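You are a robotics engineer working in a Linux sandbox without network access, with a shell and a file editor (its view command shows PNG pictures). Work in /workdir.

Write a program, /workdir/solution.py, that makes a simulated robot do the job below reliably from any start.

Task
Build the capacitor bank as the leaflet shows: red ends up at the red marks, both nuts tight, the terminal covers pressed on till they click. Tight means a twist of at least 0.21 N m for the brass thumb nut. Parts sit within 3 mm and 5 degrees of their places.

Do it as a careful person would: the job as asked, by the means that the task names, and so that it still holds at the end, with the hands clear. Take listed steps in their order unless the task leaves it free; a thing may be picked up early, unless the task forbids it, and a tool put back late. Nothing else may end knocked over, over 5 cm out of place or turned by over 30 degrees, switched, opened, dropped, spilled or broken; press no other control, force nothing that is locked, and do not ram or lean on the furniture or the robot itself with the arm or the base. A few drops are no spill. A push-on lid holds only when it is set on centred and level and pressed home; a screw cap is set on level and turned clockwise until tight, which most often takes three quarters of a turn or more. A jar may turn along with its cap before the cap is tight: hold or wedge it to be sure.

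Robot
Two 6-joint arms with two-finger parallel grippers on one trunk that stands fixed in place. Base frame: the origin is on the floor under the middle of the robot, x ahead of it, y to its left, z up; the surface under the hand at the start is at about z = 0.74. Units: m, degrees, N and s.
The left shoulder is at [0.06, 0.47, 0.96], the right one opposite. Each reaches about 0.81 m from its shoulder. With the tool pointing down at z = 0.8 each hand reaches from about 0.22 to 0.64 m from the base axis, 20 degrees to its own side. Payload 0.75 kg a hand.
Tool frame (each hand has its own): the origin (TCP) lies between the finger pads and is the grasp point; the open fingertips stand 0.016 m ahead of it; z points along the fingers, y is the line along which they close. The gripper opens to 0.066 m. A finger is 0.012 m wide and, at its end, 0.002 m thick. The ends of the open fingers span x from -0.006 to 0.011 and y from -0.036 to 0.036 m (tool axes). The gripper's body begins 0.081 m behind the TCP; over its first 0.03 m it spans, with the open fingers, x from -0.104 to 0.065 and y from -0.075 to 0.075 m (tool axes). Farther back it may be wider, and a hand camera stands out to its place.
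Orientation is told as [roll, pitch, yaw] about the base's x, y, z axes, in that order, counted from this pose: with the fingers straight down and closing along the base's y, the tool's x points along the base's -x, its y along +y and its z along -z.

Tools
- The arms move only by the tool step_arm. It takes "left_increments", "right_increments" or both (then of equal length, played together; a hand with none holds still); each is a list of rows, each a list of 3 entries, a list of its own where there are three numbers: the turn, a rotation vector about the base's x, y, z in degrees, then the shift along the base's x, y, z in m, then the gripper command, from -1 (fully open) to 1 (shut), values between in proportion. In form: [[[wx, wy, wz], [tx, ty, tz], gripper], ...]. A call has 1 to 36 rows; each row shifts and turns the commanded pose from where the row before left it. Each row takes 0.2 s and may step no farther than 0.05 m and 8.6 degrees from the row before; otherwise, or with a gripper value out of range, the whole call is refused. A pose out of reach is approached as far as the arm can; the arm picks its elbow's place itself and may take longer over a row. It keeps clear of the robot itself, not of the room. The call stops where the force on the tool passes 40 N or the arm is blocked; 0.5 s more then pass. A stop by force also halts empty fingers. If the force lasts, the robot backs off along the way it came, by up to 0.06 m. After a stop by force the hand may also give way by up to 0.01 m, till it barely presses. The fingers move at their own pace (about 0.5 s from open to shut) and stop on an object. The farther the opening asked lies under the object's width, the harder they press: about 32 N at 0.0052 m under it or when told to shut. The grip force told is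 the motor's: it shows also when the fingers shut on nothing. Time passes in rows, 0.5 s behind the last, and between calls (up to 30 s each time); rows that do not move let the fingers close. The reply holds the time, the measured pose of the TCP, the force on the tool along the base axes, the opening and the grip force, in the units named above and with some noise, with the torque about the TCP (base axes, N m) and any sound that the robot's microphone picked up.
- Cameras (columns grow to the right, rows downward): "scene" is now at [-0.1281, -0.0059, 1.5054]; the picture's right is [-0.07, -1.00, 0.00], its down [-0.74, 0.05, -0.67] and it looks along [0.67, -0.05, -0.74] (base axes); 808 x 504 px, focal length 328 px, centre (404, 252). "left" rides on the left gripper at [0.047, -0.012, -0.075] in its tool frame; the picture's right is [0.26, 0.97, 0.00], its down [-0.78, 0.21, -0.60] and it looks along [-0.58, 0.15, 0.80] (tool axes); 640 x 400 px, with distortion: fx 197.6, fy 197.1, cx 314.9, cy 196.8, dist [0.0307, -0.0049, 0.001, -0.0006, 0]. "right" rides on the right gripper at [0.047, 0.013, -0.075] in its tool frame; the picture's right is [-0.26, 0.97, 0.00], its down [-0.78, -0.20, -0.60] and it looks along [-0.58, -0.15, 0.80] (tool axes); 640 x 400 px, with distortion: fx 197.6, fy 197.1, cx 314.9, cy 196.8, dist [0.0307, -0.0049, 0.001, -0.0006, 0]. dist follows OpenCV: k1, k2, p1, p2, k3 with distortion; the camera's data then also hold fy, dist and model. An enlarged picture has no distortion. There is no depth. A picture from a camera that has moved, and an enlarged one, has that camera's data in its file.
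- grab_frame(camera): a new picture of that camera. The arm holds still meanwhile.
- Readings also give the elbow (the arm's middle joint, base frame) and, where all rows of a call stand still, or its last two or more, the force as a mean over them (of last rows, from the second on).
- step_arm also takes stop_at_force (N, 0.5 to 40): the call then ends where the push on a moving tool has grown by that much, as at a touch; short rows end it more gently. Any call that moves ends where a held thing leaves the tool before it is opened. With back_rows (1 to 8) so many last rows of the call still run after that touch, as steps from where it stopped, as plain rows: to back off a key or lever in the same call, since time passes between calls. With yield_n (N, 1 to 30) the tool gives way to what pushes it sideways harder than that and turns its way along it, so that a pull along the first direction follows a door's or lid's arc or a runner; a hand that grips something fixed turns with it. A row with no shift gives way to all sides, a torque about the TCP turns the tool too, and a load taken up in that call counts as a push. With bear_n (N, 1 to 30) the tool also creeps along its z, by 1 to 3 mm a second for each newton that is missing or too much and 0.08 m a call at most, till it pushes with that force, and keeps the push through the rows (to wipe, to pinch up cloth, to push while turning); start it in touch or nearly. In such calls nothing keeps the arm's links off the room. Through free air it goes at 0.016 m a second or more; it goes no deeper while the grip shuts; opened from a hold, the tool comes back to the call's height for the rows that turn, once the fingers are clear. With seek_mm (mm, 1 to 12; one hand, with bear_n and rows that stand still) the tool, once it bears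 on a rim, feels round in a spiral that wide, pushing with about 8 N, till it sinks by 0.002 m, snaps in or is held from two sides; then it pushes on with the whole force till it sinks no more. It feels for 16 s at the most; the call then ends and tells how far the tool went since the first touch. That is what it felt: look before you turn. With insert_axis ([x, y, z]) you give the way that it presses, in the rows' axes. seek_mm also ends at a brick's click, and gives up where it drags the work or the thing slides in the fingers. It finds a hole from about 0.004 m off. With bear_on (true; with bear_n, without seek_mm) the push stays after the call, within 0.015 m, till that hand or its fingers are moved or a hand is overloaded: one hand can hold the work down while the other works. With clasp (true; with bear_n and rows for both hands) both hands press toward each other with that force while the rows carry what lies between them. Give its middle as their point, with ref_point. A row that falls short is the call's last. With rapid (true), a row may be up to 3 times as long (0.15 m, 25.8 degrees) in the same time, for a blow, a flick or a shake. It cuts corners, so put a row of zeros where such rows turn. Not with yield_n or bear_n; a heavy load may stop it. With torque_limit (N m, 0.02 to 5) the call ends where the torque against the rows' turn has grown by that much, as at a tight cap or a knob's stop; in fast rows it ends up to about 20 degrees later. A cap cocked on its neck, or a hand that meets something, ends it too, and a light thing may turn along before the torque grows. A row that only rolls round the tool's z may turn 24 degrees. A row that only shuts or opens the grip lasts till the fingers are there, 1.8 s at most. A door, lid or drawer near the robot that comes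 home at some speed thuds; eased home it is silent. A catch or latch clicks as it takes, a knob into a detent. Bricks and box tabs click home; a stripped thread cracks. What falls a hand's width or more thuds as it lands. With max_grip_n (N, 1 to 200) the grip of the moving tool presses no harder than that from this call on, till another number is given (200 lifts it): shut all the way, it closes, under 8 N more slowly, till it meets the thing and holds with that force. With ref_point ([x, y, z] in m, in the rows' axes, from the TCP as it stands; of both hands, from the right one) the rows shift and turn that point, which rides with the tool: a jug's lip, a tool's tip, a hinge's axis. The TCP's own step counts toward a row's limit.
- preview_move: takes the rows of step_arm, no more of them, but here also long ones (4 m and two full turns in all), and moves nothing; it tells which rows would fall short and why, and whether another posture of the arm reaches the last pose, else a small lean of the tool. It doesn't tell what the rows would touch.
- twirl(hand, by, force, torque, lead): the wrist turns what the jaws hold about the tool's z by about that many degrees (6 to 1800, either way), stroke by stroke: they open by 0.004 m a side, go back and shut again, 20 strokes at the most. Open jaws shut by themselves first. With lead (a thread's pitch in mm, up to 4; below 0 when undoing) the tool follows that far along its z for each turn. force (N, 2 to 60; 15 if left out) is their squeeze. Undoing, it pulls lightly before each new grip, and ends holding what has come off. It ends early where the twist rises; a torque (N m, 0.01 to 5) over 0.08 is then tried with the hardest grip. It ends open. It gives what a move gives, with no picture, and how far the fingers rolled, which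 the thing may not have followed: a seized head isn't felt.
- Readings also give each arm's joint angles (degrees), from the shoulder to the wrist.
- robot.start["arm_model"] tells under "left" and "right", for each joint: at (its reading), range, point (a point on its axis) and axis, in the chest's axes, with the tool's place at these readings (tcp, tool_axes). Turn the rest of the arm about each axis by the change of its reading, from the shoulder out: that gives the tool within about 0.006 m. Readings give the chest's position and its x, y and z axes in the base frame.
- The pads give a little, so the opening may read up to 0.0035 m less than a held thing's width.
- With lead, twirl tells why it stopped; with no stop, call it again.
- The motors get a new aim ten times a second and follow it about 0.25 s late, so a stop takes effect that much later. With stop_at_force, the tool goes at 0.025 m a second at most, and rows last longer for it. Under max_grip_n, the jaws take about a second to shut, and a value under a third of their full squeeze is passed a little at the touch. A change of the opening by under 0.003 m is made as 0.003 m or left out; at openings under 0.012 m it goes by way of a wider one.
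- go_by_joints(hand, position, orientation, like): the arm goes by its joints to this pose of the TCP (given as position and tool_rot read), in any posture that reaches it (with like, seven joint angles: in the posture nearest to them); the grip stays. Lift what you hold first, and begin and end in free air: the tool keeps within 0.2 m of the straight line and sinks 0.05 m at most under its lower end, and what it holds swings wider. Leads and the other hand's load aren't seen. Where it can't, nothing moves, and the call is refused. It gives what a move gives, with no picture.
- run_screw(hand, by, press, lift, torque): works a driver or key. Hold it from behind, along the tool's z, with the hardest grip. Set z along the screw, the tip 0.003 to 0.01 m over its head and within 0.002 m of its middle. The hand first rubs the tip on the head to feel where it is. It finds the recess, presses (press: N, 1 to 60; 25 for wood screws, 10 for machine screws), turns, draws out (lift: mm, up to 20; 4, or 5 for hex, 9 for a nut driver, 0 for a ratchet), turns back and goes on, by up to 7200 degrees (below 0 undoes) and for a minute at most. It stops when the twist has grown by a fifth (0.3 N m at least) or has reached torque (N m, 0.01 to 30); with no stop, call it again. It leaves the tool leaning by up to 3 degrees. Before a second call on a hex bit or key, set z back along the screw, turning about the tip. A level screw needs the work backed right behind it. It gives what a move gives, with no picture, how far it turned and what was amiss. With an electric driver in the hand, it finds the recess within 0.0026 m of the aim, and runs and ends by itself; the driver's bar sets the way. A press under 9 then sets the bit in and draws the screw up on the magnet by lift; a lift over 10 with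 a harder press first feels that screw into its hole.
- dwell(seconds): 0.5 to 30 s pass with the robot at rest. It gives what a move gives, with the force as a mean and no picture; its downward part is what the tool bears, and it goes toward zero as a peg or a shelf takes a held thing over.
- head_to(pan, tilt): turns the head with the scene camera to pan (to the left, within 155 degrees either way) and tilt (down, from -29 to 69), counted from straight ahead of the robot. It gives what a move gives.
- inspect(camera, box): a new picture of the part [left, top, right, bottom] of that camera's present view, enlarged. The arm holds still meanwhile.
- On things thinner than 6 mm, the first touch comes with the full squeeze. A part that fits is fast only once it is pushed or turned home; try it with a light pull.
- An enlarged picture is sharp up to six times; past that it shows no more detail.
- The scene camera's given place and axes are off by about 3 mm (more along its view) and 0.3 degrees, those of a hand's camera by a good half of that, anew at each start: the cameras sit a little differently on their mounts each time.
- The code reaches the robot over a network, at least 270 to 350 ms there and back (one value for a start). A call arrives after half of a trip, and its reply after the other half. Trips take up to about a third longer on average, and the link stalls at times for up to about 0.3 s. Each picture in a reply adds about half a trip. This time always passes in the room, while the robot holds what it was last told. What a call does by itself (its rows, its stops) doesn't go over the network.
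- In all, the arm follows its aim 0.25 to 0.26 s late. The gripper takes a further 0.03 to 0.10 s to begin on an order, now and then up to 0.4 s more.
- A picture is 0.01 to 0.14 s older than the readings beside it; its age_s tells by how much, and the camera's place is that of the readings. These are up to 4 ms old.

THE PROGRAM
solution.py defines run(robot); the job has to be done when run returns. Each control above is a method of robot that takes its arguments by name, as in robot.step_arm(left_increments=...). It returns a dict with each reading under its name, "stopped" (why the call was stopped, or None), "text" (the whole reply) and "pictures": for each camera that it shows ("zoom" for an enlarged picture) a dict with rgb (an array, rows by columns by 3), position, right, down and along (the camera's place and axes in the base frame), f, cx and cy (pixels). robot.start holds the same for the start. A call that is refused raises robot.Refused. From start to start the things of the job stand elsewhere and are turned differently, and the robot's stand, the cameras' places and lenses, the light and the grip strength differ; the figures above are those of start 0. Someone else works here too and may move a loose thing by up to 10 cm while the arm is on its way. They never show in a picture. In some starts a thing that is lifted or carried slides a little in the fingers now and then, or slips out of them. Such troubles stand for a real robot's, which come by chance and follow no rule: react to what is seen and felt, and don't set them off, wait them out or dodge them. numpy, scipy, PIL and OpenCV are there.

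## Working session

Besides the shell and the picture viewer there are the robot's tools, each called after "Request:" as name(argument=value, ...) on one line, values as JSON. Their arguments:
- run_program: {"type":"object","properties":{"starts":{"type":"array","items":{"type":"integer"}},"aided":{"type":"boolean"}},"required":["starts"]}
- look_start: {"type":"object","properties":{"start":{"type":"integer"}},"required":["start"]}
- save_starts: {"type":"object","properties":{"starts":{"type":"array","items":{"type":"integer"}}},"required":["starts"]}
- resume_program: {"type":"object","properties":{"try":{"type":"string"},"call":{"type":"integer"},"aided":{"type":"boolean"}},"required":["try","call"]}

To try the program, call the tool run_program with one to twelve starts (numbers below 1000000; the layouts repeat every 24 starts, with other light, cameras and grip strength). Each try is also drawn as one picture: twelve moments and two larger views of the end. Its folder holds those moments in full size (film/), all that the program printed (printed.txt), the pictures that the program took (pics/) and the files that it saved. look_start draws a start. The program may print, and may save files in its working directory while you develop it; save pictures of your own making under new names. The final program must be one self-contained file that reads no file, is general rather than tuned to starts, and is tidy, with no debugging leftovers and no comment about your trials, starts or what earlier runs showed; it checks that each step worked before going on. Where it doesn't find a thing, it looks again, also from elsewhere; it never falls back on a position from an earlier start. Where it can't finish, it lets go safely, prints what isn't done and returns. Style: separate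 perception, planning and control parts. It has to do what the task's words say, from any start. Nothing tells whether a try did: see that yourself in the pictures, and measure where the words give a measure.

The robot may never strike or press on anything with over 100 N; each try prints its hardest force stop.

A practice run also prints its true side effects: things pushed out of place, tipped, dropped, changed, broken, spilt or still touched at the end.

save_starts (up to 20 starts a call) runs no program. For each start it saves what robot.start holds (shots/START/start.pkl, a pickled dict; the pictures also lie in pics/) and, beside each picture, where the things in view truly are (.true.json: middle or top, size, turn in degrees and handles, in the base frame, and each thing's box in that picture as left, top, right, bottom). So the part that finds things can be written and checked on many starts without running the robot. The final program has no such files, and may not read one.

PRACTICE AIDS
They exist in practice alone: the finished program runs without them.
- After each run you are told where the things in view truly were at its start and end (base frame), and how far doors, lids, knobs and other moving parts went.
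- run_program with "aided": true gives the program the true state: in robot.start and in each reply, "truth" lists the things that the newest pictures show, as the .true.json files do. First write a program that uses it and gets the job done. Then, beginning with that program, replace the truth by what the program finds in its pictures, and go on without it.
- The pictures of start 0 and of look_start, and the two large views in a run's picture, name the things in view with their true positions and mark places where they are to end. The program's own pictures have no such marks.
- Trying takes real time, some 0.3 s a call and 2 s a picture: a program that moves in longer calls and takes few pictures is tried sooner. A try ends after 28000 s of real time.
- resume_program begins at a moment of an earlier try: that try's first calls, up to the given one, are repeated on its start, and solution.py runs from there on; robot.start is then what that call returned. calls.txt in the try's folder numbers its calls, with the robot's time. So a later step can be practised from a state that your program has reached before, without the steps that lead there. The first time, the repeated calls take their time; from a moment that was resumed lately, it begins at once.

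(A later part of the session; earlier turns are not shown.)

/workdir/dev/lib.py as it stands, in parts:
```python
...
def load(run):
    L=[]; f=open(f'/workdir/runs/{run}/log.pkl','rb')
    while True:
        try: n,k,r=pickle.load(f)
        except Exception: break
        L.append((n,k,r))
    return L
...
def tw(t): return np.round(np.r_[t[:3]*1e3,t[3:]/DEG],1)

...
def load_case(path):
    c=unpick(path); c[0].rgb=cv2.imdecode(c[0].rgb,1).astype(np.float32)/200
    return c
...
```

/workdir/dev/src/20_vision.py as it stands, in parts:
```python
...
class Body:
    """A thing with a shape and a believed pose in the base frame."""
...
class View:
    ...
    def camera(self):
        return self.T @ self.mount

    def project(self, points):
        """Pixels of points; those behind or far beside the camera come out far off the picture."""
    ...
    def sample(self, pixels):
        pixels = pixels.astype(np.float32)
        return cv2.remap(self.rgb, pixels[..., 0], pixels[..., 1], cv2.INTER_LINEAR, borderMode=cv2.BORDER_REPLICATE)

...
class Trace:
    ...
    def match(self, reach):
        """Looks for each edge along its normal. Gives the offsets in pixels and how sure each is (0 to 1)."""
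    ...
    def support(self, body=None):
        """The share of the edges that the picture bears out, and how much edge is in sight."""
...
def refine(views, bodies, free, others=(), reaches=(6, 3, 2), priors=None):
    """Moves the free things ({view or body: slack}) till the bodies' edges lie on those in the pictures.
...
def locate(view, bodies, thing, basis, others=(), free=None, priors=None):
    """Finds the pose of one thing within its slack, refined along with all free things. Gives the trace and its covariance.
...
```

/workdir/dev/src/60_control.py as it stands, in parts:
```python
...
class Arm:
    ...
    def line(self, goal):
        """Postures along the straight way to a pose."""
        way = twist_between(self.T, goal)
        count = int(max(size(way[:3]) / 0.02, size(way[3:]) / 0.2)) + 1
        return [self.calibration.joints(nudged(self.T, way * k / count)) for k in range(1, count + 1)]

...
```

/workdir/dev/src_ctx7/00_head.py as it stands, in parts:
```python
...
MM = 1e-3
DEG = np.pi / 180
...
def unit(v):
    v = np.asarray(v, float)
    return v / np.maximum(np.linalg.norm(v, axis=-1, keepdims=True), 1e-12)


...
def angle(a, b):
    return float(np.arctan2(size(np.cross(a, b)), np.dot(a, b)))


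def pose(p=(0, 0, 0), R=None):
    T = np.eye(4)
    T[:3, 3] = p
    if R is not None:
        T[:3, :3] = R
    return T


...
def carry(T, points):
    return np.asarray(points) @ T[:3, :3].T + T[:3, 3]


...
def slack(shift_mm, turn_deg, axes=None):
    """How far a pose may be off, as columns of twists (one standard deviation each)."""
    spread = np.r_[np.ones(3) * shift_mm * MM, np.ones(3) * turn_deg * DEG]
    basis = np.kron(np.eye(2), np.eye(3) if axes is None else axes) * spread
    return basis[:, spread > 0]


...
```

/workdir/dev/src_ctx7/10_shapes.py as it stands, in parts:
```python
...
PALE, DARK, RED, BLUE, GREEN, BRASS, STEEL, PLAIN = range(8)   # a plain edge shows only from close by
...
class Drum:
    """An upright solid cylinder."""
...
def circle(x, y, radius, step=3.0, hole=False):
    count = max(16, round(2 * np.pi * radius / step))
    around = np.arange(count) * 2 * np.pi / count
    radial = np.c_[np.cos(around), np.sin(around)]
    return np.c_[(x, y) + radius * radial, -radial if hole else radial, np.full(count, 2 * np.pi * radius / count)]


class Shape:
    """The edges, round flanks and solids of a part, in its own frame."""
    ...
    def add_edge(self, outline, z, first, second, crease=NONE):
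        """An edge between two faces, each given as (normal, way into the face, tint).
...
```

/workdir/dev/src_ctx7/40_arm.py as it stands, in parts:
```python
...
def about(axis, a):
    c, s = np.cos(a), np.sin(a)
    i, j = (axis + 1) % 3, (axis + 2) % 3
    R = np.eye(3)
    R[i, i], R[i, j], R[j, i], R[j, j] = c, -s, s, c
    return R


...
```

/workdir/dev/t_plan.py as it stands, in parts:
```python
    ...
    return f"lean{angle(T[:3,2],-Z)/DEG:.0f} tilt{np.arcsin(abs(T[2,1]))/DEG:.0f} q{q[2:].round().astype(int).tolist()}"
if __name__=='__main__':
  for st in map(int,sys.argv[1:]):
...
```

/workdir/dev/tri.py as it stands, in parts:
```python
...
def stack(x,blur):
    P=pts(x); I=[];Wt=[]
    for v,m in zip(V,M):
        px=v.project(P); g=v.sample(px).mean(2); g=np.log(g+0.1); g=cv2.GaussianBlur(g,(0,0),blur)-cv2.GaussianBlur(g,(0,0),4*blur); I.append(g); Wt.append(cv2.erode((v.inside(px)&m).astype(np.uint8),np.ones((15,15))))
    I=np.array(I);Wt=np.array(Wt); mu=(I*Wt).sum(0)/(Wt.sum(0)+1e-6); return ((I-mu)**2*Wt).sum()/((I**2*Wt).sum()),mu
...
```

View /tmp/a.jpg

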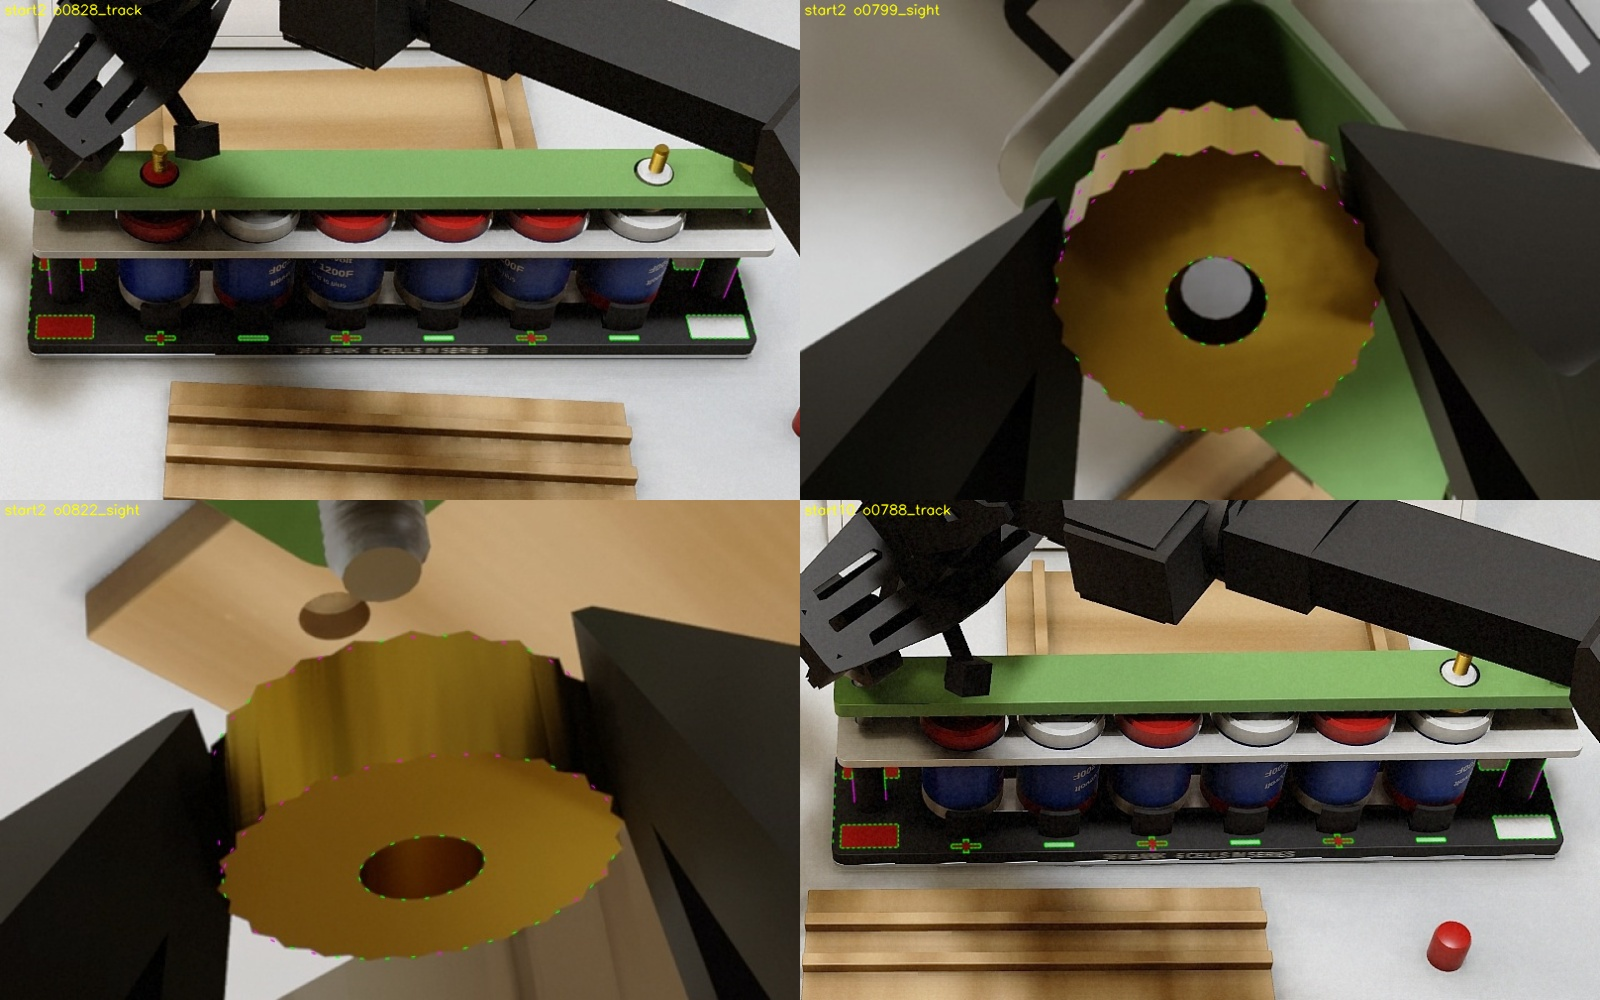

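```bash
cd /workdir/dev; cat src/10_shapes.py; cat src/25_finder.py; grep -h -A6 '"brass thumb nut' ../start0/pics/*.true.json ../shots/*/pics/*scene*.true.json 2>/dev/null | head -20
```

```text
# ======================================================================================
# Shapes of the parts (millimetres)
# ======================================================================================

# The colour qualities by which an edge is told from its background.
PALE, DARK, RED, BLUE, GREEN, BRASS, STEEL, PLAIN = range(8)   # a plain edge shows only from close by
NONE = -1
TELLING = [BLUE, RED, GREEN, BRASS, DARK, STEEL, PALE, NONE]   # of two tints that meet, the earlier tells more


class Drum:
    """An upright solid cylinder."""

    def __init__(self, x, y, radius, low, high):
        self.centre = np.array([x, y]) * MM
        self.radius, self.low, self.high = radius * MM, low * MM, high * MM

    def blocks(self, start, ray):
        flat, run = start[:, :2] - self.centre, ray[:, :2]
        a, b = (run * run).sum(1) + 1e-15, (flat * run).sum(1)
        root = b * b - a * ((flat * flat).sum(1) - self.radius ** 2)
        half = np.sqrt(np.maximum(root, 0))
        rise = np.where(np.abs(ray[:, 2]) < 1e-9, 1e-9, ray[:, 2])
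        ends = (np.array([[self.low], [self.high]]) - start[:, 2]) / rise
        enter = np.maximum(np.maximum((-b - half) / a, ends.min(0)), 0)
        leave = np.minimum(np.minimum((-b + half) / a, ends.max(0)), 1)
        return (root > 0) & (enter < leave)

    def distance(self, points):
        side = np.linalg.norm(points[..., :2] - self.centre, axis=-1) - self.radius
        end = np.maximum(self.low - points[..., 2], points[..., 2] - self.high)
        return np.hypot(np.maximum(side, 0), np.maximum(end, 0)) + np.minimum(np.maximum(side, end), 0)

    def surface(self, step):
        heights = np.linspace(self.low, self.high, int((self.high - self.low) / step) + 2)
        rings = [(self.radius, z) for z in heights] + [(r, z) for r in np.arange(0, self.radius, step) for z in heights[[0, -1]]]
        return np.array([(*(self.centre + r * np.array([np.cos(a), np.sin(a)])), z)
                         for r, z in rings for a in np.arange(0, 2 * np.pi, step / max(r, step))])


class Hull:
    """A convex solid, which may have upright round holes (x, y, radius)."""

    def __init__(self, corners, holes=(), margin=0.0):
        self.corners = np.array(corners, float) * MM
        self.planes = np.unique(ConvexHull(self.corners).equations.round(7), axis=0)
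        self.planes[:, 3] -= margin * MM
        self.holes = np.array(holes, float).reshape(-1, 3) * MM

    def blocks(self, start, ray):
        height = start @ self.planes[:, :3].T + self.planes[:, 3]
        rate = ray @ self.planes[:, :3].T
        at = -height / np.where(np.abs(rate) < 1e-12, 1e-12, rate)
        enter = np.where(rate <= -1e-12, at, 0).max(1).clip(0)
        leave = np.where(rate > -1e-12, at, 1).min(1).clip(None, 1)
        hit = enter < leave
        for x, y, radius in self.holes:
            ends = [start[:, :2] + t[:, None] * ray[:, :2] - (x, y) for t in (enter, leave)]
            hit &= np.linalg.norm(ends, axis=2).max(0) > radius
        return hit

    def distance(self, points):
        return (points @ self.planes[:, :3].T + self.planes[:, 3]).max(-1)

    def surface(self, step):
        points = [self.corners]
        for triangle in self.corners[ConvexHull(self.corners).simplices]:
            count = int(size(np.ptp(triangle, axis=0)) / step * 1.5) + 1
            points.append(np.array([(i, j, count - i - j) for i in range(count + 1) for j in range(count + 1 - i)])
                          @ triangle / count)
        points = np.vstack(points)
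        return points[np.unique(np.round(points / step), axis=0, return_index=True)[1]]


def box(xs, ys, zs, holes=(), margin=0.0):
    return Hull(list(itertools.product(xs, ys, zs)), holes, margin)


def rectangle(x, y, half_x, half_y, corner=0.0, step=3.0):
    """Samples of an outline: places, outward normals and lengths."""
    rows = []
    for normal in np.array([[1.0, 0], [0, 1], [-1, 0], [0, -1]]):
        along = np.array([-normal[1], normal[0]])
        out, half = (half_x, half_y - corner) if normal[0] else (half_y, half_x - corner)
        count = max(1, round(2 * half / step))
        for s in (np.arange(count) + 0.5) / count * 2 - 1:
            rows.append([*((x, y) + normal * out + along * s * half), *normal, 2 * half / count])
        if corner:
            slant = unit(normal + along)
            rows.append([*((x, y) + normal * (out - corner) + along * half + slant * corner), *slant, corner])
    return np.array(rows)


def circle(x, y, radius, step=3.0, hole=False):
    count = max(16, round(2 * np.pi * radius / step))
    around = np.arange(count) * 2 * np.pi / count
    radial = np.c_[np.cos(around), np.sin(around)]
    return np.c_[(x, y) + radius * radial, -radial if hole else radial, np.full(count, 2 * np.pi * radius / count)]


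class Shape:
    """The edges, round flanks and solids of a part, in its own frame."""

    def __init__(self):
        self.edges = np.zeros((0, 22))
        self.flanks = []
        self.solids = []

    def probes(self):
        """Points all over the surface, the closer the smaller the solid."""
        return np.vstack([solid.surface(0.006 if len(self.edges) else 0.012) for solid in self.solids])

    def bounds(self):
        return self.probes.min(0), self.probes.max(0)

    def distance(self, points):
        return np.min([solid.distance(points) for solid in self.solids], 0)

    def add_edge(self, outline, z, first, second, crease=NONE):
        """An edge between two faces, each given as (normal, way into the face, tint).

        The directions are (outward, upward) pairs. Where both faces show, the first has more of the crease's tint.
        """
        count = len(outline)
        out = np.c_[outline[:, 2:4], np.zeros(count)]
        directions = [d[0] * out + d[1] * Z for face in (first, second) for d in face[:2]]
        rows = np.c_[outline[:, :2] * MM, np.full(count, z * MM), np.cross(Z, out), np.hstack(directions),
                     np.tile([first[2], second[2], crease], (count, 1)), outline[:, 4] * MM]
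        self.edges = np.vstack([self.edges, rows])

    def add_paint(self, outline, z, tint):
        self.add_edge(outline, z, ((0, 1), (-1, 0), tint), ((0, 1), (1, 0), NONE), tint)

    def add_plate(self, half_x, half_y, corner, low, high, tint, holes=(), step=3.0, crease=PALE, foot=None):
        foot = tint if foot is None else foot
        for outline in [rectangle(0, 0, half_x, half_y, corner, step)] + [circle(*h, step, True) for h in holes]:
            self.add_edge(outline, high, ((0, 1), (-1, 0), tint), ((1, 0), (0, -1), foot), crease)
            self.add_edge(outline, low, ((0, -1), (-1, 0), tint), ((1, 0), (0, 1), foot))
        self.solids.append(box((-half_x, half_x), (-half_y, half_y), (low, high), holes))
        return self

    def add_lathe(self, profile, y=0.0, step=3.0):
        """A round body. The profile runs upward as (radius, z, tint of the face that begins there)."""
        faces = []
        for (r0, z0, tint), (r1, z1, _) in zip(profile, profile[1:]):
            run = unit([r1 - r0, z1 - z0])
            faces.append(((run[1], -run[0]), run, tint))
            if z1 > z0:
                self.solids.append(Drum(0, y, min(r0, r1), z0, z1))
            if r0 == r1 and z1 - z0 > 2.5 and tint != NONE:
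                self.flanks.append((y * MM, r0 * MM, z0 * MM, z1 * MM, tint, step * MM))
        for (radius, z, _), below, above in zip(profile[1:], faces, faces[1:]):
            pair = sorted([(below[0], -below[1], below[2]), above], key=lambda face: TELLING.index(face[2]))
            crease = pair[0][2] if pair[0][2] != pair[1][2] or pair[0][2] == NONE else PLAIN
            self.add_edge(circle(0, y, radius, step), z, *pair, crease)
        return self

    def outline(self, eye):
        """The edges that face a camera at eye: places, tangents, ways into the part, tints and lengths."""
        e = self.edges
        sight = unit(eye - e[:, :3])
        first, second = (e[:, 6:9] * sight).sum(1), (e[:, 12:15] * sight).sum(1)
        tint = np.where(first > 0, np.where(second > 0, e[:, 20], e[:, 18]), np.where(second > 0, e[:, 19], NONE))
        lift = unit(e[:, 6:9] + e[:, 12:15])
        flatter = np.where((first > second)[:, None], e[:, 9:12], -e[:, 15:18])
        inward = np.where((np.minimum(first, second) > 0)[:, None], flatter, -lift)
        rows = [np.c_[e[:, :6], inward, lift, tint, e[:, 21]][tint != NONE]]
        for y, radius, low, high, tint, step in self.flanks:
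            away = eye[:2] - (0, y)
            if size(away) > radius * 1.05:
                count = max(2, round((high - low) / step))
                for side in (-1, 1):
                    around = np.arctan2(away[1], away[0]) + side * np.arccos(radius / size(away))
                    out = np.array([np.cos(around), np.sin(around), 0])
                    row = np.tile(np.r_[radius * out + y * Y, Z, -out, out, tint, (high - low) / count], (count, 1))
                    row[:, 2] = low + (np.arange(count) + 0.5) / count * (high - low)
                    rows.append(row)
        return np.vstack(rows)
# ======================================================================================
# Perception: finding the parts on the table
# ======================================================================================

TABLE = 0.74
BENCH = np.array([[0.20, -0.66], [0.78, 0.40]])   # the corners of the stretch of table that is searched
COUNTS = {"holder": 1, "bar": 1, "spacer": 1, "cell": 6, "link": 5, "red terminal": 1, "white terminal": 1, "nut": 2,
          "red cover": 1, "black cover": 1}
ON_SIDE = turn(Y * np.pi / 2)
UPSIDE_DOWN = turn(X * np.pi)


def rest_poses(kind, fallen=False):
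    """The ways in which a part may lie over the base's origin: as it was laid out, or after a fall."""
    def ways(height, R=np.eye(3), yaws=(0,)):
        return [pose((0, 0, TABLE + height * MM), turn(Z * yaw * DEG) @ R) for yaw in yaws]

    if kind == "holder":
        return ways(14, yaws=[a + b for a in (0, 180) for b in range(-6, 7, 3)])
    if kind in ("spacer", "bar"):
        heights = (20, -SHAPES[kind].bounds[0][2] / MM)
        return [T for h in heights for T in ways(h, yaws=range(-90, 90, 3))] if fallen else ways(20, yaws=range(-9, 10, 3))
    if kind == "cell":
        return ways(37, ON_SIDE, range(0, 360, 18)) if fallen else ways(52) + ways(52, UPSIDE_DOWN) + ways(23, ON_SIDE, range(0, 360, 18))
    if kind == "link":
        return ways(2.5 if fallen else 16.5, yaws=range(0, 180, 12))
    if not fallen:
        return ways(0)
    if kind == "nut":
        return ways(13, UPSIDE_DOWN) + ways(13.5, ON_SIDE, range(0, 360, 30))
    if kind.endswith("cover"):
        return ways(20.8, UPSIDE_DOWN) + ways(10, ON_SIDE, range(0, 360, 30))
    return ways(13, turn(Y * 108 * DEG), range(0, 360, 24))


def lying_slack(body, shift_mm, yaw_deg, height_mm=1.0, tilt_deg=0.3):
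    """The slack of a thing that lies on something level."""
    return slack(np.array([shift_mm, shift_mm, height_mm]), np.array([tilt_deg, tilt_deg, yaw_deg]))


def stitch(wide, tiles):
    """Joins enlarged pictures, given by their boxes, into one, with the brightness of the wide picture."""
    boxes = np.array(list(tiles))
    zoom = round(next(iter(tiles.values()))["f"] / wide["f"])
    left, top = boxes[:, :2].min(0)
    rgb = np.zeros((*(boxes[:, 2:].max(0) - (left, top))[::-1] * zoom, 3), np.float32)
    for (x0, y0, x1, y1), tile in tiles.items():
        model = wide["rgb"][y0:y1, x0:x1]
        small = cv2.resize(tile["rgb"], model.shape[1::-1], interpolation=cv2.INTER_AREA)
        fair = np.maximum(model, small).max(2) < 245
        gain = (model[fair].sum(0) + 1.0) / (small[fair].sum(0) + 1.0)
        rgb[(y0 - top) * zoom:(y1 - top) * zoom, (x0 - left) * zoom:(x1 - left) * zoom] = tile["rgb"] * gain
    return dict(wide, rgb=rgb, f=wide["f"] * zoom, cx=(wide["cx"] - left) * zoom, cy=(wide["cy"] - top) * zoom)


def white_of(view):
    """The colour in which a camera sees the pale table."""
    spots = np.stack(np.meshgrid(*np.linspace(*BENCH, 60).T, [TABLE]), -1).reshape(-1, 3)
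    pixels = view.project(spots)
    colours = view.sample(pixels[view.inside(pixels)][None])[0]
    colours = colours[(colours.max(1) < 0.98) & (colours.min(1) > 0.55 * colours.max(1))]
    white = np.median(colours[colours.sum(1) >= np.median(colours.sum(1))], 0) if len(colours) > 30 else np.ones(3)
    return white / white.max()


def overlap(a, b):
    """Whether two bodies take up the same room."""
    return size(a.p - b.p) < 18 * MM or any(one.shape.distance(carry(inverse(one.T), other.p + 3 * MM * Z)) < 0
                                            for one, other in ((a, b), (b, a)))


def least_mark(kind):
    """The share of its edges that must show for a part to count as found."""
    return 0.7 if kind == "link" else 0.55


def level_grid(half, step):
    steps = np.arange(-half, half + step / 2, step)
    return np.stack(np.meshgrid(steps, steps, [0]), -1).reshape(-1, 3)


class Finder:
    """Searches a view for parts, by the distance of their edges from those in the picture."""

    PATCH, STEP, SHRINK = 0.15, 0.005, 2

    def __init__(self, view):
        self.view = view
        self.maps = edge_distances(view, ((0, 0), view.rgb.shape[1::-1]), np.arange(56), self.SHRINK)

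    def misfit(self, points, keys, offsets, reach):
        """How far the edge points, at each offset, lie from like edges in the picture: 0 to 1 at reach."""
        view = self.view
        local = carry(inverse(view.camera), points).astype(np.float32) \
            + (offsets @ view.camera[:3, :3]).astype(np.float32)[:, None]
        columns, rows = (((local[..., k] / local[..., 2] * view.focal[k] + view.centre[k] + 0.5) / self.SHRINK)
                         .astype(np.int32).clip(0, self.maps.shape[2 - k] - 1) for k in (0, 1))
        return np.minimum(self.maps[keys, rows, columns] / (reach * view.focal[0] / local[0, 0, 2]), 1).mean(1)

    def guesses(self, kind, rests, area, screens):
        """Poses that a kind of part may have within an area, the likeliest first."""
        dice, coarse, fine = np.random.default_rng(0), [], []
        offsets = level_grid(self.PATCH / 2, self.STEP)
        for x, y in itertools.product(*(np.arange(a, b, self.PATCH) + self.PATCH / 2 for a, b in area.T)):
            spots = offsets + (x, y, rests[0][2, 3] + 0.012)
            taken = self.view.hidden(spots, screens) | (spots[:, :2] > area[1]).any(1) \
                | ~self.view.inside(self.view.project(spots))
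            for rest in rests:
                body = Body(SHAPES[kind], shifted(rest, (x, y, 0)))
                trace = Trace(self.view, [body])
                if len(trace.rows) < 12 or taken.all():
                    continue
                trace.keep(dice.choice(len(trace.rows), 64, p=trace.weight / trace.weight.sum()))
                cost = self.misfit(trace.points, trace.keys, offsets, 1.4 * self.STEP) + taken
                for _ in range(6):
                    best = np.argmin(cost)
                    coarse.append((cost[best], shifted(body.T, offsets[best]), trace.points - body.p, trace.keys))
                    cost[np.abs(offsets - offsets[best]).max(1) < 0.015] = 1
        offsets = level_grid(self.STEP, self.STEP / 4)
        for _, T, spokes, keys in sorted(coarse, key=lambda item: item[0])[:400]:
            yaws = [turn(Z * k * min(0.002 / np.abs(spokes).max(), 0.06)) for k in range(-3, 4)]
            cost = np.array([self.misfit(T[:3, 3] + spokes @ R.T, keys, offsets, 0.5 * self.STEP) for R in yaws])
            yaw, best = np.unravel_index(np.argmin(cost), cost.shape)
            fine.append((cost.min(), shifted(turned(T, yaws[yaw], T[:3, 3]), offsets[best])))
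        return [T for _, T in sorted(fine, key=lambda item: item[0])]

    def mark(self, body, others):
        """How well the picture bears a body out; a half-hidden one counts for less."""
        share, in_sight = Trace(self.view, [body], others).support()
        return share * np.interp(in_sight / (Trace(self.view, [body]).weight.sum() + 1e-6), (0, 0.4, 1), (0, 0.8, 1))

    def find(self, kind, count, known, area=BENCH, fallen=False):
        """Up to count parts of a kind, other than the known bodies."""
        long = kind in ("holder", "spacer", "bar")
        tried, pool, sure = [], [], []
        for T in self.guesses(kind, rest_poses(kind, fallen), area, [b for b in known if not len(b.shape.edges)]):
            body = Body(SHAPES[kind], T, kind)
            if sum(size(T[:3, 3] - p) < 0.015 for p in tried) > 2 or any(overlap(body, b) for b in known + sure):
                continue
            tried.append(body.p)
            locate(self.view, [body], body, lying_slack(body, 3, 1.5 if long else 8), known + sure)
            if not any(overlap(body, b) for b in known):
                pool.append(body)
                if self.mark(body, known + sure) > {"cell": 0.68, "link": 0.8}.get(kind, 0.88 if long else 0.75) and not any(overlap(body, b) for b in sure):
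                    sure.append(body)
            if len(sure) == count or len(tried) > 12 + 6 * count:
                break
        found = []
        while pool and len(found) < count:
            marks = [self.mark(body, known + found) for body in pool]
            note(kind, np.sort(marks)[::-1][:3], len(tried), pool[np.argmax(marks)].p)  #DEV
            if max(marks) < least_mark(kind):
                break
            found.append(pool[np.argmax(marks)])
            pool = [body for body in pool if not overlap(body, found[-1])]
        return found
```

```bash
cd /workdir/dev; cat > /tmp/t1.py <<'E'
exec(open('/workdir/dev/lib.py').read())
ims=[]
for f in ['035_start2/c0799_nut.pkl','035_start2/c0783_nut.pkl','035_start2/c0773_nut.pkl']:
    view,part,basis,others=load_case(f)
    locate(view,[part],part,basis,others)
    a=np.linspace(0,2*np.pi,1440); r=np.linspace(15,12,150)
    P=np.stack([np.outer(r,np.cos(a)),np.outer(r,np.sin(a)),np.full((150,1440),12.8)],-1)*MM
    im=view.sample(view.project(carry(part.T,P.reshape(-1,3))).reshape(150,1440,2))
    im=(255*np.clip(im,0,1)[:,:,::-1]**0.6).astype(np.uint8).copy()
    for rr in (13,13.5,14): cv2.line(im,(0,int((15-rr)*50)),(1440,int((15-rr)*50)),(255,0,0),1)
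    ims.append(im)
cv2.imwrite('/tmp/a.jpg',np.vstack(ims))
E
python3 /tmp/t1.py; grep -l "thumb nut" -r ../start0 ../shots | head -3; python3 - <<'E'
import json,glob
for f in glob.glob('/workdir/shots/*/pics/*.true.json')+glob.glob('/workdir/start0/pics/*.true.json'):
    d=json.load(open(f))
    for t in (d if isinstance(d,list) else d.get('things',[])):
        if 'nut' in json.dumps(t): print(t); raise SystemExit
E
```

```text
(no output)
```

View /tmp/a.jpg

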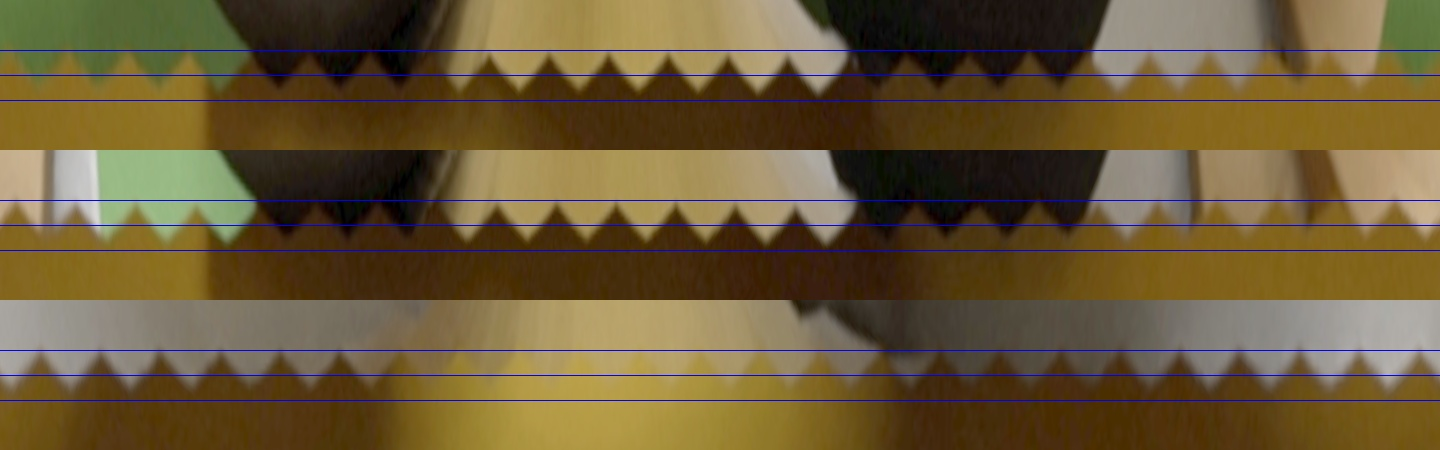

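```bash
cd /workdir/dev; cat > /tmp/t2.py <<'E'
exec(open('/workdir/dev/lib.py').read())
import re
def knurl(tip=14.0,root=13.2,low=4,high=13,bore=4.3,hub=8):
    shape=Shape()
    around=np.arange(49)*np.pi/24
    corners=np.where(np.arange(49)%2,root,tip)[:,None]*np.c_[np.cos(around),np.sin(around)]
    runs=np.diff(corners,axis=0)
    outline=np.c_[corners[:-1]+runs/2,unit(runs[:,::-1]*(1,-1)),np.linalg.norm(runs,axis=1)]
    shape.add_edge(outline,high,((0,1),(-1,0),BRASS),((1,0),(0,-1),BRASS),PLAIN)
    shape.add_edge(outline,low,((0,-1),(-1,0),BRASS),((1,0),(0,1),BRASS),PLAIN)
    for z,up in((0,-1),(high,1)): shape.add_edge(circle(0,0,bore,2,True),z,((0,up),(-1,0),PLAIN),((1,0),(0,-up),PLAIN),PLAIN)
    shape.add_edge(circle(0,0,hub,2),0,((0,-1),(-1,0),BRASS),((1,0),(0,1),BRASS),PLAIN)
    shape.solids=[Drum(0,0,root,low,high),Drum(0,0,hub,0,low)]
    return shape
def teeth(view,nut,basis,others,expected,K):
    fits=[]
    for spin in np.arange(0,15,3)*DEG:
        S=pose(R=about(2,spin))
        probe=Body(K,nut.T@S)
        (trace,),sp=refine([view],[probe],{probe:np.c_[basis,np.r_[0,0,0,nut.axis*3*DEG]]},others,priors={probe:expected@S})
        fits.append((trace.support()[0],probe.T,trace,sp[probe]))
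    return max(fits,key=lambda f:f[0])
if __name__=='__main__':
  K=knurl()
  for run in ['034_start3','034_start4','034_start7','034_start11','035_start2','035_start9','035_start20']:
    txt=open(f'/workdir/runs/{run}/notes.txt').read()
    seg=txt[txt.index('===== nut 1'):]
    seg=seg[:seg.index('===== tight')] if '===== tight' in seg else seg[:seg.index('TROUBLE')]
    for m in re.finditer(r'\[(\d+)\] held at \[([^\]]*)\]',seg):
        n=int(m[1]); held=np.array(m[2].split(),float)
        f=f'/workdir/runs/{run}/c{n:04d}_nut.pkl'
        try: view,part,basis,others=load_case(f)
        except Exception as e: print('no',f); continue
        exp=part.T
        tr,sp=locate(view,[part],part,basis,others)
        s,T,tr2,sp2=teeth(view,part,basis,others,exp,K)
        d=(T[:3,3]-part.p)*1e3
        print(run,n,'old',held[:3],'%.2f'%tr.support()[0],'new',(held[:3]+d).round(1),'%.2f'%s,'tilt %.1f'%(angle(T[:3,2],Z)/DEG),'sd',tw(np.sqrt(np.diag(sp2)))[:3])
E
python3 /tmp/t2.py
```

```text
034_start3 750 old [-0.4  0.7  8.7] 0.90 new [-0.1  0.5  8. ] 0.92 tilt 0.2 sd [0.1 0.  0.1]
034_start3 778 old [-0.4  0.  16.9] 0.77 new [ 0.5  0.7 16.1] 0.87 tilt 4.9 sd [0.1 0.1 0. ]
034_start3 789 old [ 1.1  1.7 19. ] 0.81 new [ 1.7  2.2 18.5] 0.89 tilt 0.4 sd [0.1 0.1 0. ]
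034_start3 800 old [ 1.1  0.8 18.8] 0.79 new [ 1.9  1.5 18.2] 0.88 tilt 0.4 sd [0.1 0.1 0. ]
034_start3 817 old [-1.  -0.3  7.9] 0.78 new [-0.5  0.   7.5] 0.86 tilt 0.3 sd [0.1 0.1 0. ]
034_start4 905 old [ 0.4 -0.8  8.7] 0.78 new [ 0.5 -0.9  8.4] 0.86 tilt 0.6 sd [0.  0.2 0.3]
034_start4 945 old [-0.8 -0.5  8.2] 0.72 new [-0.6 -0.2  7.8] 0.87 tilt 0.3 sd [0.1 0.1 0. ]
034_start7 805 old [0.3 0.  8.1] 0.90 new [ 0.2 -0.2  7.9] 0.96 tilt 0.4 sd [0.1 0.  0.1]
034_start7 844 old [-0.7 -0.7  8.2] 0.75 new [-0.8 -0.9  8.1] 0.85 tilt 0.1 sd [0.1 0.1 0. ]
034_start11 815 old [-0.3  0.   8.4] 0.87 new [-0.3  0.1  8.1] 0.89 tilt 0.2 sd [0.1 0.1 0.3]
034_start11 843 old [ 0.2  0.8 18.9] 0.77 new [ 0.1  0.7 18.7] 0.92 tilt 1.9 sd [0.1 0.  0.1]
034_start11 852 old [ 0.6  0.1 18.8] 0.80 new [ 0.9  0.2 18.4] 0.88 tilt 1.4 sd [0.1 0.  0.1]
034_start11 861 old [-0.9  0.  18. ] 0.78 new [-0.7  0.1 17.6] 0.87 tilt 0.6 sd [0.1 0.  0.1]
034_start11 871 old [-0.9 -1.  16.5] 0.81 new [-0.9 -1.  16.3] 0.85 tilt 1.6 sd [0.1 0.  0.1]
034_start11 880 old [ 2.3  1.  19.5] 0.81 new [ 2.7  1.1 19. ] 0.85 tilt 0.7 sd [0.1 0.  0.1]
034_start11 896 old [-1.1 -1.   8.8] 0.77 new [-0.9 -0.9  8.4] 0.83 tilt 0.1 sd [0.1 0.  0.1]
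035_start2 799 old [-0.  -0.4  7.4] 0.79 new [ 0.1 -0.3  7. ] 0.95 tilt 0.3 sd [0.  0.  0.1]
035_start2 830 old [-0.2  0.  16.8] 0.69 new [-0.2  0.2 16.5] 0.79 tilt 9.4 sd [0.1 0.1 0.1]
035_start2 841 old [ 2.4  2.4 19.1] 0.69 new [ 2.4  2.5 18.9] 0.86 tilt 1.1 sd [0.1 0.1 0. ]
035_start2 851 old [-1.4 -0.9 18.3] 0.73 new [-0.2  0.6 17.4] 0.85 tilt 3.6 sd [0.1 0.1 0. ]
035_start9 857 old [ 0.1 -0.2  7.9] 0.69 new [-0.2 -0.1  8.2] 0.83 tilt 0.5 sd [0.2 0.1 0.3]
035_start9 893 old [ 0.7  1.5 19.1] 0.73 new [ 0.9  1.8 18.7] 0.86 tilt 0.4 sd [0.1 0.1 0. ]
035_start9 904 old [-0.6 -0.9 18.4] 0.82 new [ 0.4 -0.1 17.6] 0.84 tilt 2.3 sd [0.1 0.1 0.1]
035_start9 915 old [ 0.3  1.5 19.4] 0.78 new [ 1.5  2.5 18.6] 0.85 tilt 0.1 sd [0.1 0.1 0. ]
035_start9 926 old [ 1.4  1.6 19.3] 0.80 new [ 2.7  2.6 18.4] 0.82 tilt 1.6 sd [0.1 0.1 0. ]
035_start9 935 old [-0.3 -0.4 18.3] 0.74 new [ 0.5  0.3 17.7] 0.78 tilt 1.6 sd [0.1 0.1 0. ]
035_start9 953 old [-1.5 -1.2  8.2] 0.79 new [-0.8 -0.6  7.7] 0.78 tilt 0.3 sd [0.1 0.1 0. ]
035_start20 774 old [-0.1 -0.   8.7] 0.92 new [ 0.3 -0.1  7.9] 0.91 tilt 0.4 sd [0.1 0.  0.1]
035_start20 808 old [ 0.5  0.1 18.7] 0.78 new [ 0.9  0.6 18.2] 0.88 tilt 0.6 sd [0.1 0.1 0. ]
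035_start20 824 old [-1.  -1.   8.3] 0.79 new [-0.5 -0.5  7.8] 0.86 tilt 0.1 sd [0.1 0.1 0. ]
```

```bash
cd /workdir; ls shots | head -30 | tr '\n' ' '; grep -rl "thumb nut" --include=*.json . | head -3; f=$(grep -rl "thumb nut" --include=*.json . | head -1); [ -n "$f" ] && python3 -c "
import json,sys
d=json.load(open('$f'))
print([t for t in (d if isinstance(d,list) else d.get('things',d.get('truth',[]))) if 'nut' in json.dumps(t)])"; cat dev/src/60_control.py
```

```text
0 1 10 11 12 13 14 15 16 17 18 19 2 3 4 5 6 7 8 9 # ======================================================================================
# Control: moving the arms and taking pictures
# ======================================================================================

class Trouble(Exception):
    """A step didn't work out."""


def camera_pose(picture):
    axes = np.array([picture["right"], picture["down"], picture["along"]]).T
    return pose(picture["position"], Rotation.from_matrix(axes).as_matrix())


def read_pose(reply, side):
    tilt = Rotation.from_euler("xyz", reply[side + "_tool_rot"], degrees=True).as_matrix()
    return pose(reply[side + "_position"], tilt @ FINGERS_DOWN)


def grip_command(opening):
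    return float(np.clip((0.0325 - opening) / 0.0335, -1, 1))


GIVE = np.array([0.23, 0.33, 0.15, 1.0, 1.0, 0]) * DEG   # how far each joint gives way to 1 N m
JOLT = np.array([0.06, 0.1, 0.12, 0.05, 0.06, 0.1]) * DEG   # by how much each joint misses a small step


class Arm:
    """One arm. Its soft joints sag and stick, so each command leads its joint by an amount that is learnt on the way."""

    def __init__(self, rig, side):
        start = rig.robot.start
        self.rig, self.side = rig, side
        self.chain = Chain(np.array(start["chest position"]) + (0.06, 0.47 if side == "left" else -0.47, 0))
        self.calibration = Calibration(self.chain, inverse(read_pose(start, side)) @ camera_pose(start["pictures"][side]))
        self.q, self.grip = self.chain.joints(read_pose(start, side)), -1.0
        self.load, self.hold = None, None   # the body in the hand and its pose in the tool's frame
        self.trim = np.zeros((2, 6))        # what the leads lack, going backward and forward
        self.adrift = True                  # whether the command is only reckoned
        self.take(start)
        self.recall_command()

    @property
    def T(self):
        return self.calibration.pose(self.q)

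    def take(self, reply):
        self.opening, self.force = reply[self.side + "_grip_width"], np.array(reply[self.side + "_force"])
        self.torque, self.angles = np.array(reply[self.side + "_ft_torque"]), reply[self.side + "_joint angles"]
        self.stands_at(read_pose(reply, self.side))

    def stands_at(self, read):
        self.calibration.travel(size(twist_between(self.chain.pose(self.q), read) * np.repeat([1, 0.2], 3)))
        self.q = self.chain.joints(read)
        if self.load:
            self.load.T = self.T @ self.hold

    def bodies(self, q=None, opening=None):
        """The arm's own bodies and what it holds, at a posture."""
        q = self.q if q is None else q
        load = [Body(self.load.shape, self.calibration.pose(q) @ self.hold)] if self.load else []
        return load + arm_bodies(self.calibration, q, self.opening if opening is None else opening)

    def lead(self, q, heading):
        """The command less the joint angle, for joints that go forward (1), backward (-1) or rest (0)."""
        _, elbow, wrist, _ = self.chain.unfold(q)
        reach, forearm = (size((wrist - joint)[:2]) for joint in (self.chain.shoulder, elbow))
        sag, play = np.array([[0, -3.1 * reach, -1.5 * forearm, 0, 0, 0], [0.12, 2.3 * reach, 1.4 * forearm, 0.12, 0.2, 0.2]]) * DEG
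        return sag + play * heading + self.trim.mean(0) + np.diff(self.trim, axis=0)[0] * heading / 2

    def recall_command(self):
        """Reckons the present command from the friction that shows in the force reading. For a hand in free air."""
        _, elbow, wrist, axes = self.chain.unfold(self.q)
        torques = [axis @ np.cross(wrist - joint, self.force) for axis, joint in zip(axes, [self.chain.shoulder] * 2 + [elbow])]
        friction = np.r_[(0, 0.2 * DEG, 0) - GIVE[:3] * torques, 0, 0, 0]
        self.command, self.adrift = self.chain.pose(self.q + self.lead(self.q, 0) + friction), True

    def anchor(self):
        """Makes the reckoned command the true one. For a hand in free air."""
        tilt = Rotation.from_matrix(self.command[:3, :3] @ FINGERS_DOWN).as_euler("xyz", degrees=True)
        try:
            self.rig.call("go_by_joints", hand=self.side, position=self.command[:3, 3].tolist(),
                          orientation=tilt.tolist(), like=list(self.angles))
            self.adrift = False
        except self.rig.robot.Refused:
            note("anchor refused")  #DEV
            self.recall_command()

    def row(self, T):
        """The row that takes the command to a pose, rounded as the robot rounds it."""
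        step = twist_between(self.command, T)
        shift, spin = step[:3].round(4), (step[3:] / DEG).round(2)
        self.command = nudged(self.command, np.r_[shift, spin * DEG])
        return [spin.tolist(), shift.tolist(), self.grip]

    def between(self, start, goal, pace):
        """Joint commands from one to another, at most pace metres apart, and closer where the arm is stretched."""
        shares, loads = np.linspace(0, 1, 13), []
        for q in start + shares[:, None] * (goal - start):
            twist, slow = self.chain.rates(q) @ (goal - start), np.interp(q[2] / DEG, (45, 65), (1, 6))
            loads.append(max(size(twist[:3]) / min(pace, 0.009 * slow), size(twist[3:]) / min(pace * 6, 0.13),
                             np.abs(goal - start).max() / 0.2, abs(goal - start)[2] / (1.5 * DEG * slow), 1e-6))
        spent = np.r_[0, np.cumsum(np.maximum(loads[1:], loads[:-1]))] / 12
        return [start + share * (goal - start)
                for share in np.interp(np.linspace(0, spent[-1], int(spent[-1]) + 2)[1:], spent, shares)]

    def send(self, poses, **options):
        for first in range(0, len(poses), 36):
            reply = self.rig.call("step_arm", **{self.side + "_increments": [self.row(T) for T in poses[first:first + 36]]}, **options)
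            if f"{self.side} hand out of reach" in reply["text"]:
                reply = dict(reply, stopped="out of reach")
            if reply["stopped"]:
                self.command = self.chain.pose(self.q)
                self.adrift = self.rig.partner(self).adrift = True
                break
        return reply

    def follow(self, postures, pace=0.03, free=True, **options):
        """Moves through postures. In free air it learns from how far it falls short."""
        path, last = [self.chain.joints(self.command)], self.q
        for q in postures:
            heading = np.clip((q - last) / (0.06 * DEG), -1, 1)
            taken_up = last + self.lead(last, heading)
            if np.abs(taken_up - path[-1]).max() > 0.6 * DEG and free:
                path += self.between(path[-1], taken_up, 0.04)
            path += self.between(path[-1], q + self.lead(q, heading), pace)
            last = q
        if np.abs(path[-1] - path[-2]).max() > 1.2 * DEG:
            path[-1:] = [path[-2] + share * (path[-1] - path[-2]) for share in (0.55, 0.85, 1, 1)]
        reply = self.send([self.chain.pose(q) for q in path[1:]], **options)
        if free and np.abs(last - self.q).max() > 2.5 * DEG and not reply["stopped"]:
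            self.recall_command()
        elif free and not reply["stopped"]:
            shares = np.clip([-heading, heading], 0, 1)
            shares[:, 3:] = 1
            shares[:, 1:3] *= np.sin(min(last[2] - self.chain.BENT, np.pi / 2))
            self.trim = np.clip(self.trim + 0.4 * shares * np.clip(last - self.q, -0.6 * DEG, 0.6 * DEG), -1.5 * DEG, 1.5 * DEG)
        return reply

    def line(self, goal):
        """Postures along the straight way to a pose."""
        way = twist_between(self.T, goal)
        count = int(max(size(way[:3]) / 0.02, size(way[3:]) / 0.2)) + 1
        return [self.calibration.joints(nudged(self.T, way * k / count)) for k in range(1, count + 1)]

    def glide(self, goal, pace=0.01, **options):
        return self.follow(self.line(goal), pace, **options)

    def steer(self, goal, points=None, **options):
        """A short, exact move that places some points. A joint rests where its jolt would do more harm than good."""
        whole, rates = self.calibration.joints(goal) - self.q, self.chain.rates(self.q)
        ways = (carry(self.T, [Z * TIP]) if points is None else points) - self.T[:3, 3]
        effect = np.vstack([(rates[:3] + np.cross(rates[3:].T, way).T) * [[1], [1], [0.35]] for way in ways] + [rates[3:] * 0.03])
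        harm = (np.linalg.norm(effect, axis=0) * JOLT) ** 2
        steps = [np.linalg.lstsq(effect * moving, effect @ whole, rcond=None)[0] * moving
                 for moving in itertools.product((0, 1), repeat=6)]
        step = min(steps, key=lambda step: size(effect @ (step - whole)) ** 2 + harm @ (step != 0))
        return self.follow([self.q + step], 0.008 if size(goal[:3, 3] - self.T[:3, 3]) > 0.008 else 0.003, **options)

    def press(self, point, newtons):
        """Bears straight down at a point, from where the tool rests."""
        torques = -self.chain.rates(self.q).T @ np.r_[Z, np.cross(point - self.T[:3, 3], Z)] * newtons
        goal = self.q + self.lead(self.q, np.sign(torques)) + GIVE * torques
        path = self.between(self.chain.joints(self.command), goal, 0.002)
        return self.send([self.chain.pose(q) for q in path + [goal]])

    def roll(self, to, pace=22 * DEG):
        """Turns only the last joint, to an angle."""
        sweep = to - self.chain.joints(self.command)[5]
        count = int(abs(sweep) / pace) + 1
        reply = self.send([self.command @ pose(R=about(2, sweep * min(k + 1, count) / count)) for k in range(count + 1)])
        if reply["stopped"]:
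            raise Trouble(f"the {self.side} wrist was stopped: {reply['stopped']}")

    def relax(self):
        """Takes the strain off the joints."""
        self.follow([self.q], free=False)

    def set_grip(self, grip, **options):
        self.grip = grip
        return self.send([self.command] * 3, **options)


class Rig:
    """The robot: its two arms and its cameras."""

    def __init__(self, robot):
        self.robot = robot
        self.arms = {side: Arm(self, side) for side in ("left", "right")}
        self.left, self.right = self.arms.values()
        self.wide = dict(robot.start["pictures"])   # the last whole picture of each camera
        self.white = {}
        self.scene_error = np.eye(4)
        self.heard = ""

    def partner(self, arm):
        return self.left if arm is self.right else self.right

    def call(self, name, **arguments):
        reply = getattr(self.robot, name)(**arguments)
        self.heard += reply.get("heard", "")
        if "left_position" in reply:
            for arm in self.arms.values():
                arm.take(reply)
        return reply

    def as_view(self, camera, picture):
        arm, white = self.arms.get(camera), self.white.get(camera, (1, 1, 1))
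        if arm is None:
            view = View(picture, self.scene_error @ camera_pose(picture), np.eye(4), white)
        else:
            view = View(picture, arm.T, arm.calibration.mount, white)
        for other in self.arms.values():
            own = arm_bodies(other.calibration, other.q, other.opening)
            view.screens += own[1:3] if other is arm else own
        return view

    def picture(self, camera, box=None):
        if box is None:
            picture = self.wide[camera] = self.call("grab_frame", camera=camera)["pictures"][camera]
        else:
            picture = self.call("inspect", camera=camera, box=[int(edge) for edge in box])["pictures"]["zoom"]
        if camera in self.arms:
            self.arms[camera].stands_at(camera_pose(picture) @ inverse(self.arms[camera].calibration.given_mount))
        return picture

    def view(self, camera):
        picture = self.picture(camera)
        if camera not in self.white:
            self.white[camera] = white_of(self.as_view(camera, picture))
        return self.as_view(camera, picture)

    def extent(self, camera, points):
        """The corners of the box round some points in a camera's picture, and that picture's size."""
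        frame = np.array(self.wide[camera]["rgb"].shape[1::-1])
        pixels = self.as_view(camera, self.wide[camera]).project(points)
        pixels = pixels[pixels[:, 0] > -1e4].clip(0, frame)
        return (pixels.min(0), pixels.max(0), frame) if len(pixels) else (0 * frame, frame, frame)

    def close_up(self, camera, bodies, margin=0.008):
        """An enlarged view of some bodies."""
        points = np.vstack([carry(body.T, body.shape.probes[::5]) for body in bodies])
        low, high, frame = self.extent(camera, np.vstack([points + margin * way for way in (X, -X, Y, -Y)]))
        span = (frame * np.clip(((high - low) / frame).max(), 1 / 6, 0.95)).astype(int)
        corner = ((low + high - span) / 2).clip(0, frame - span).astype(int)
        return self.as_view(camera, self.picture(camera, [*corner, *(corner + span)]))

    def panorama(self, area):
        """The scene camera's view of an area of the table, enlarged four times."""
        self.view("scene")
        corners = [(x, y, z) for x, y in itertools.product(*area.T) for z in (TABLE, TABLE + 0.08)]
        low, high, frame = self.extent("scene", np.array(corners))
        span, tiles = frame // 4, {}
        for corner in itertools.product(*(range(int(a), int(b), c) for a, b, c in zip(low, high, span))):
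            corner = np.minimum(corner, frame - span)
            tiles[(*corner, *(corner + span))] = self.picture("scene", [*corner, *(corner + span)])
        view = self.as_view("scene", stitch(self.wide["scene"], tiles))
        view.plain = 0.0
        return view
```

```bash
cd /workdir/dev; cat > /tmp/t3.py <<'E'
__name__='x'
exec(open('/tmp/t2.py').read())
cs=['034_start3/c0750','034_start3/c0789','034_start3/c0817','034_start4/c0945','034_start7/c0805','034_start7/c0844','034_start11/c0843','035_start2/c0799','035_start2/c0841','035_start9/c0893','035_start20/c0774','035_start20/c0808','035_start2/c0822','035_start2/c0773']
C=[]
K=knurl()
for c in cs:
    view,part,basis,others=load_case(c+'_nut.pkl'); exp=part.T
    locate(view,[part],part,basis,others)
    s,T,tr,sp=teeth(view,part,basis,others,exp,K); C.append((view,T,others))
def ev(**k):
    K=knurl(**k); tot=[]; ds=[]
    for view,T,others in C:
        b=Body(K,T)
        (tr,),_=refine([view],[b],{b:slack(2,3)},others,reaches=(3,2,2))
        off,sure=tr.match(2.5); w=sure*tr.weight
        tot.append(w@np.minimum(off**2,1.5)/w.sum()); ds.append((b.p-T[:3,3])@unit(T[:3,3]-view.camera[:3,3])*1e3)
    print(k,'%.4f'%np.mean(tot),'depth %.2f'%np.mean(ds),flush=True)
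ev()
for name,vals in dict(root=(13.0,13.1,13.3,13.4),low=(3.7,3.85,4.15,4.3),bore=(4.2,4.25,4.35,4.4)).items():
    for v in vals: ev(**{name:v})
E
python3 /tmp/t3.py
```

```text
{} 0.0848 depth -0.03
{'root': 13.0} 0.1984 depth -0.50
{'root': 13.1} 0.1300 depth -0.26
{'root': 13.3} 0.0793 depth 0.20
{'root': 13.4} 0.1016 depth 0.42
{'low': 3.7} 0.2314 depth 0.18
{'low': 3.85} 0.1840 depth 0.19
{'low': 4.15} 0.2151 depth -0.23
{'low': 4.3} 0.2210 depth -0.18
{'bore': 4.2} 0.2523 depth -0.32
{'bore': 4.25} 0.1150 depth -0.18
{'bore': 4.35} 0.1831 depth 0.14
{'bore': 4.4} 0.3561 depth 0.27
```

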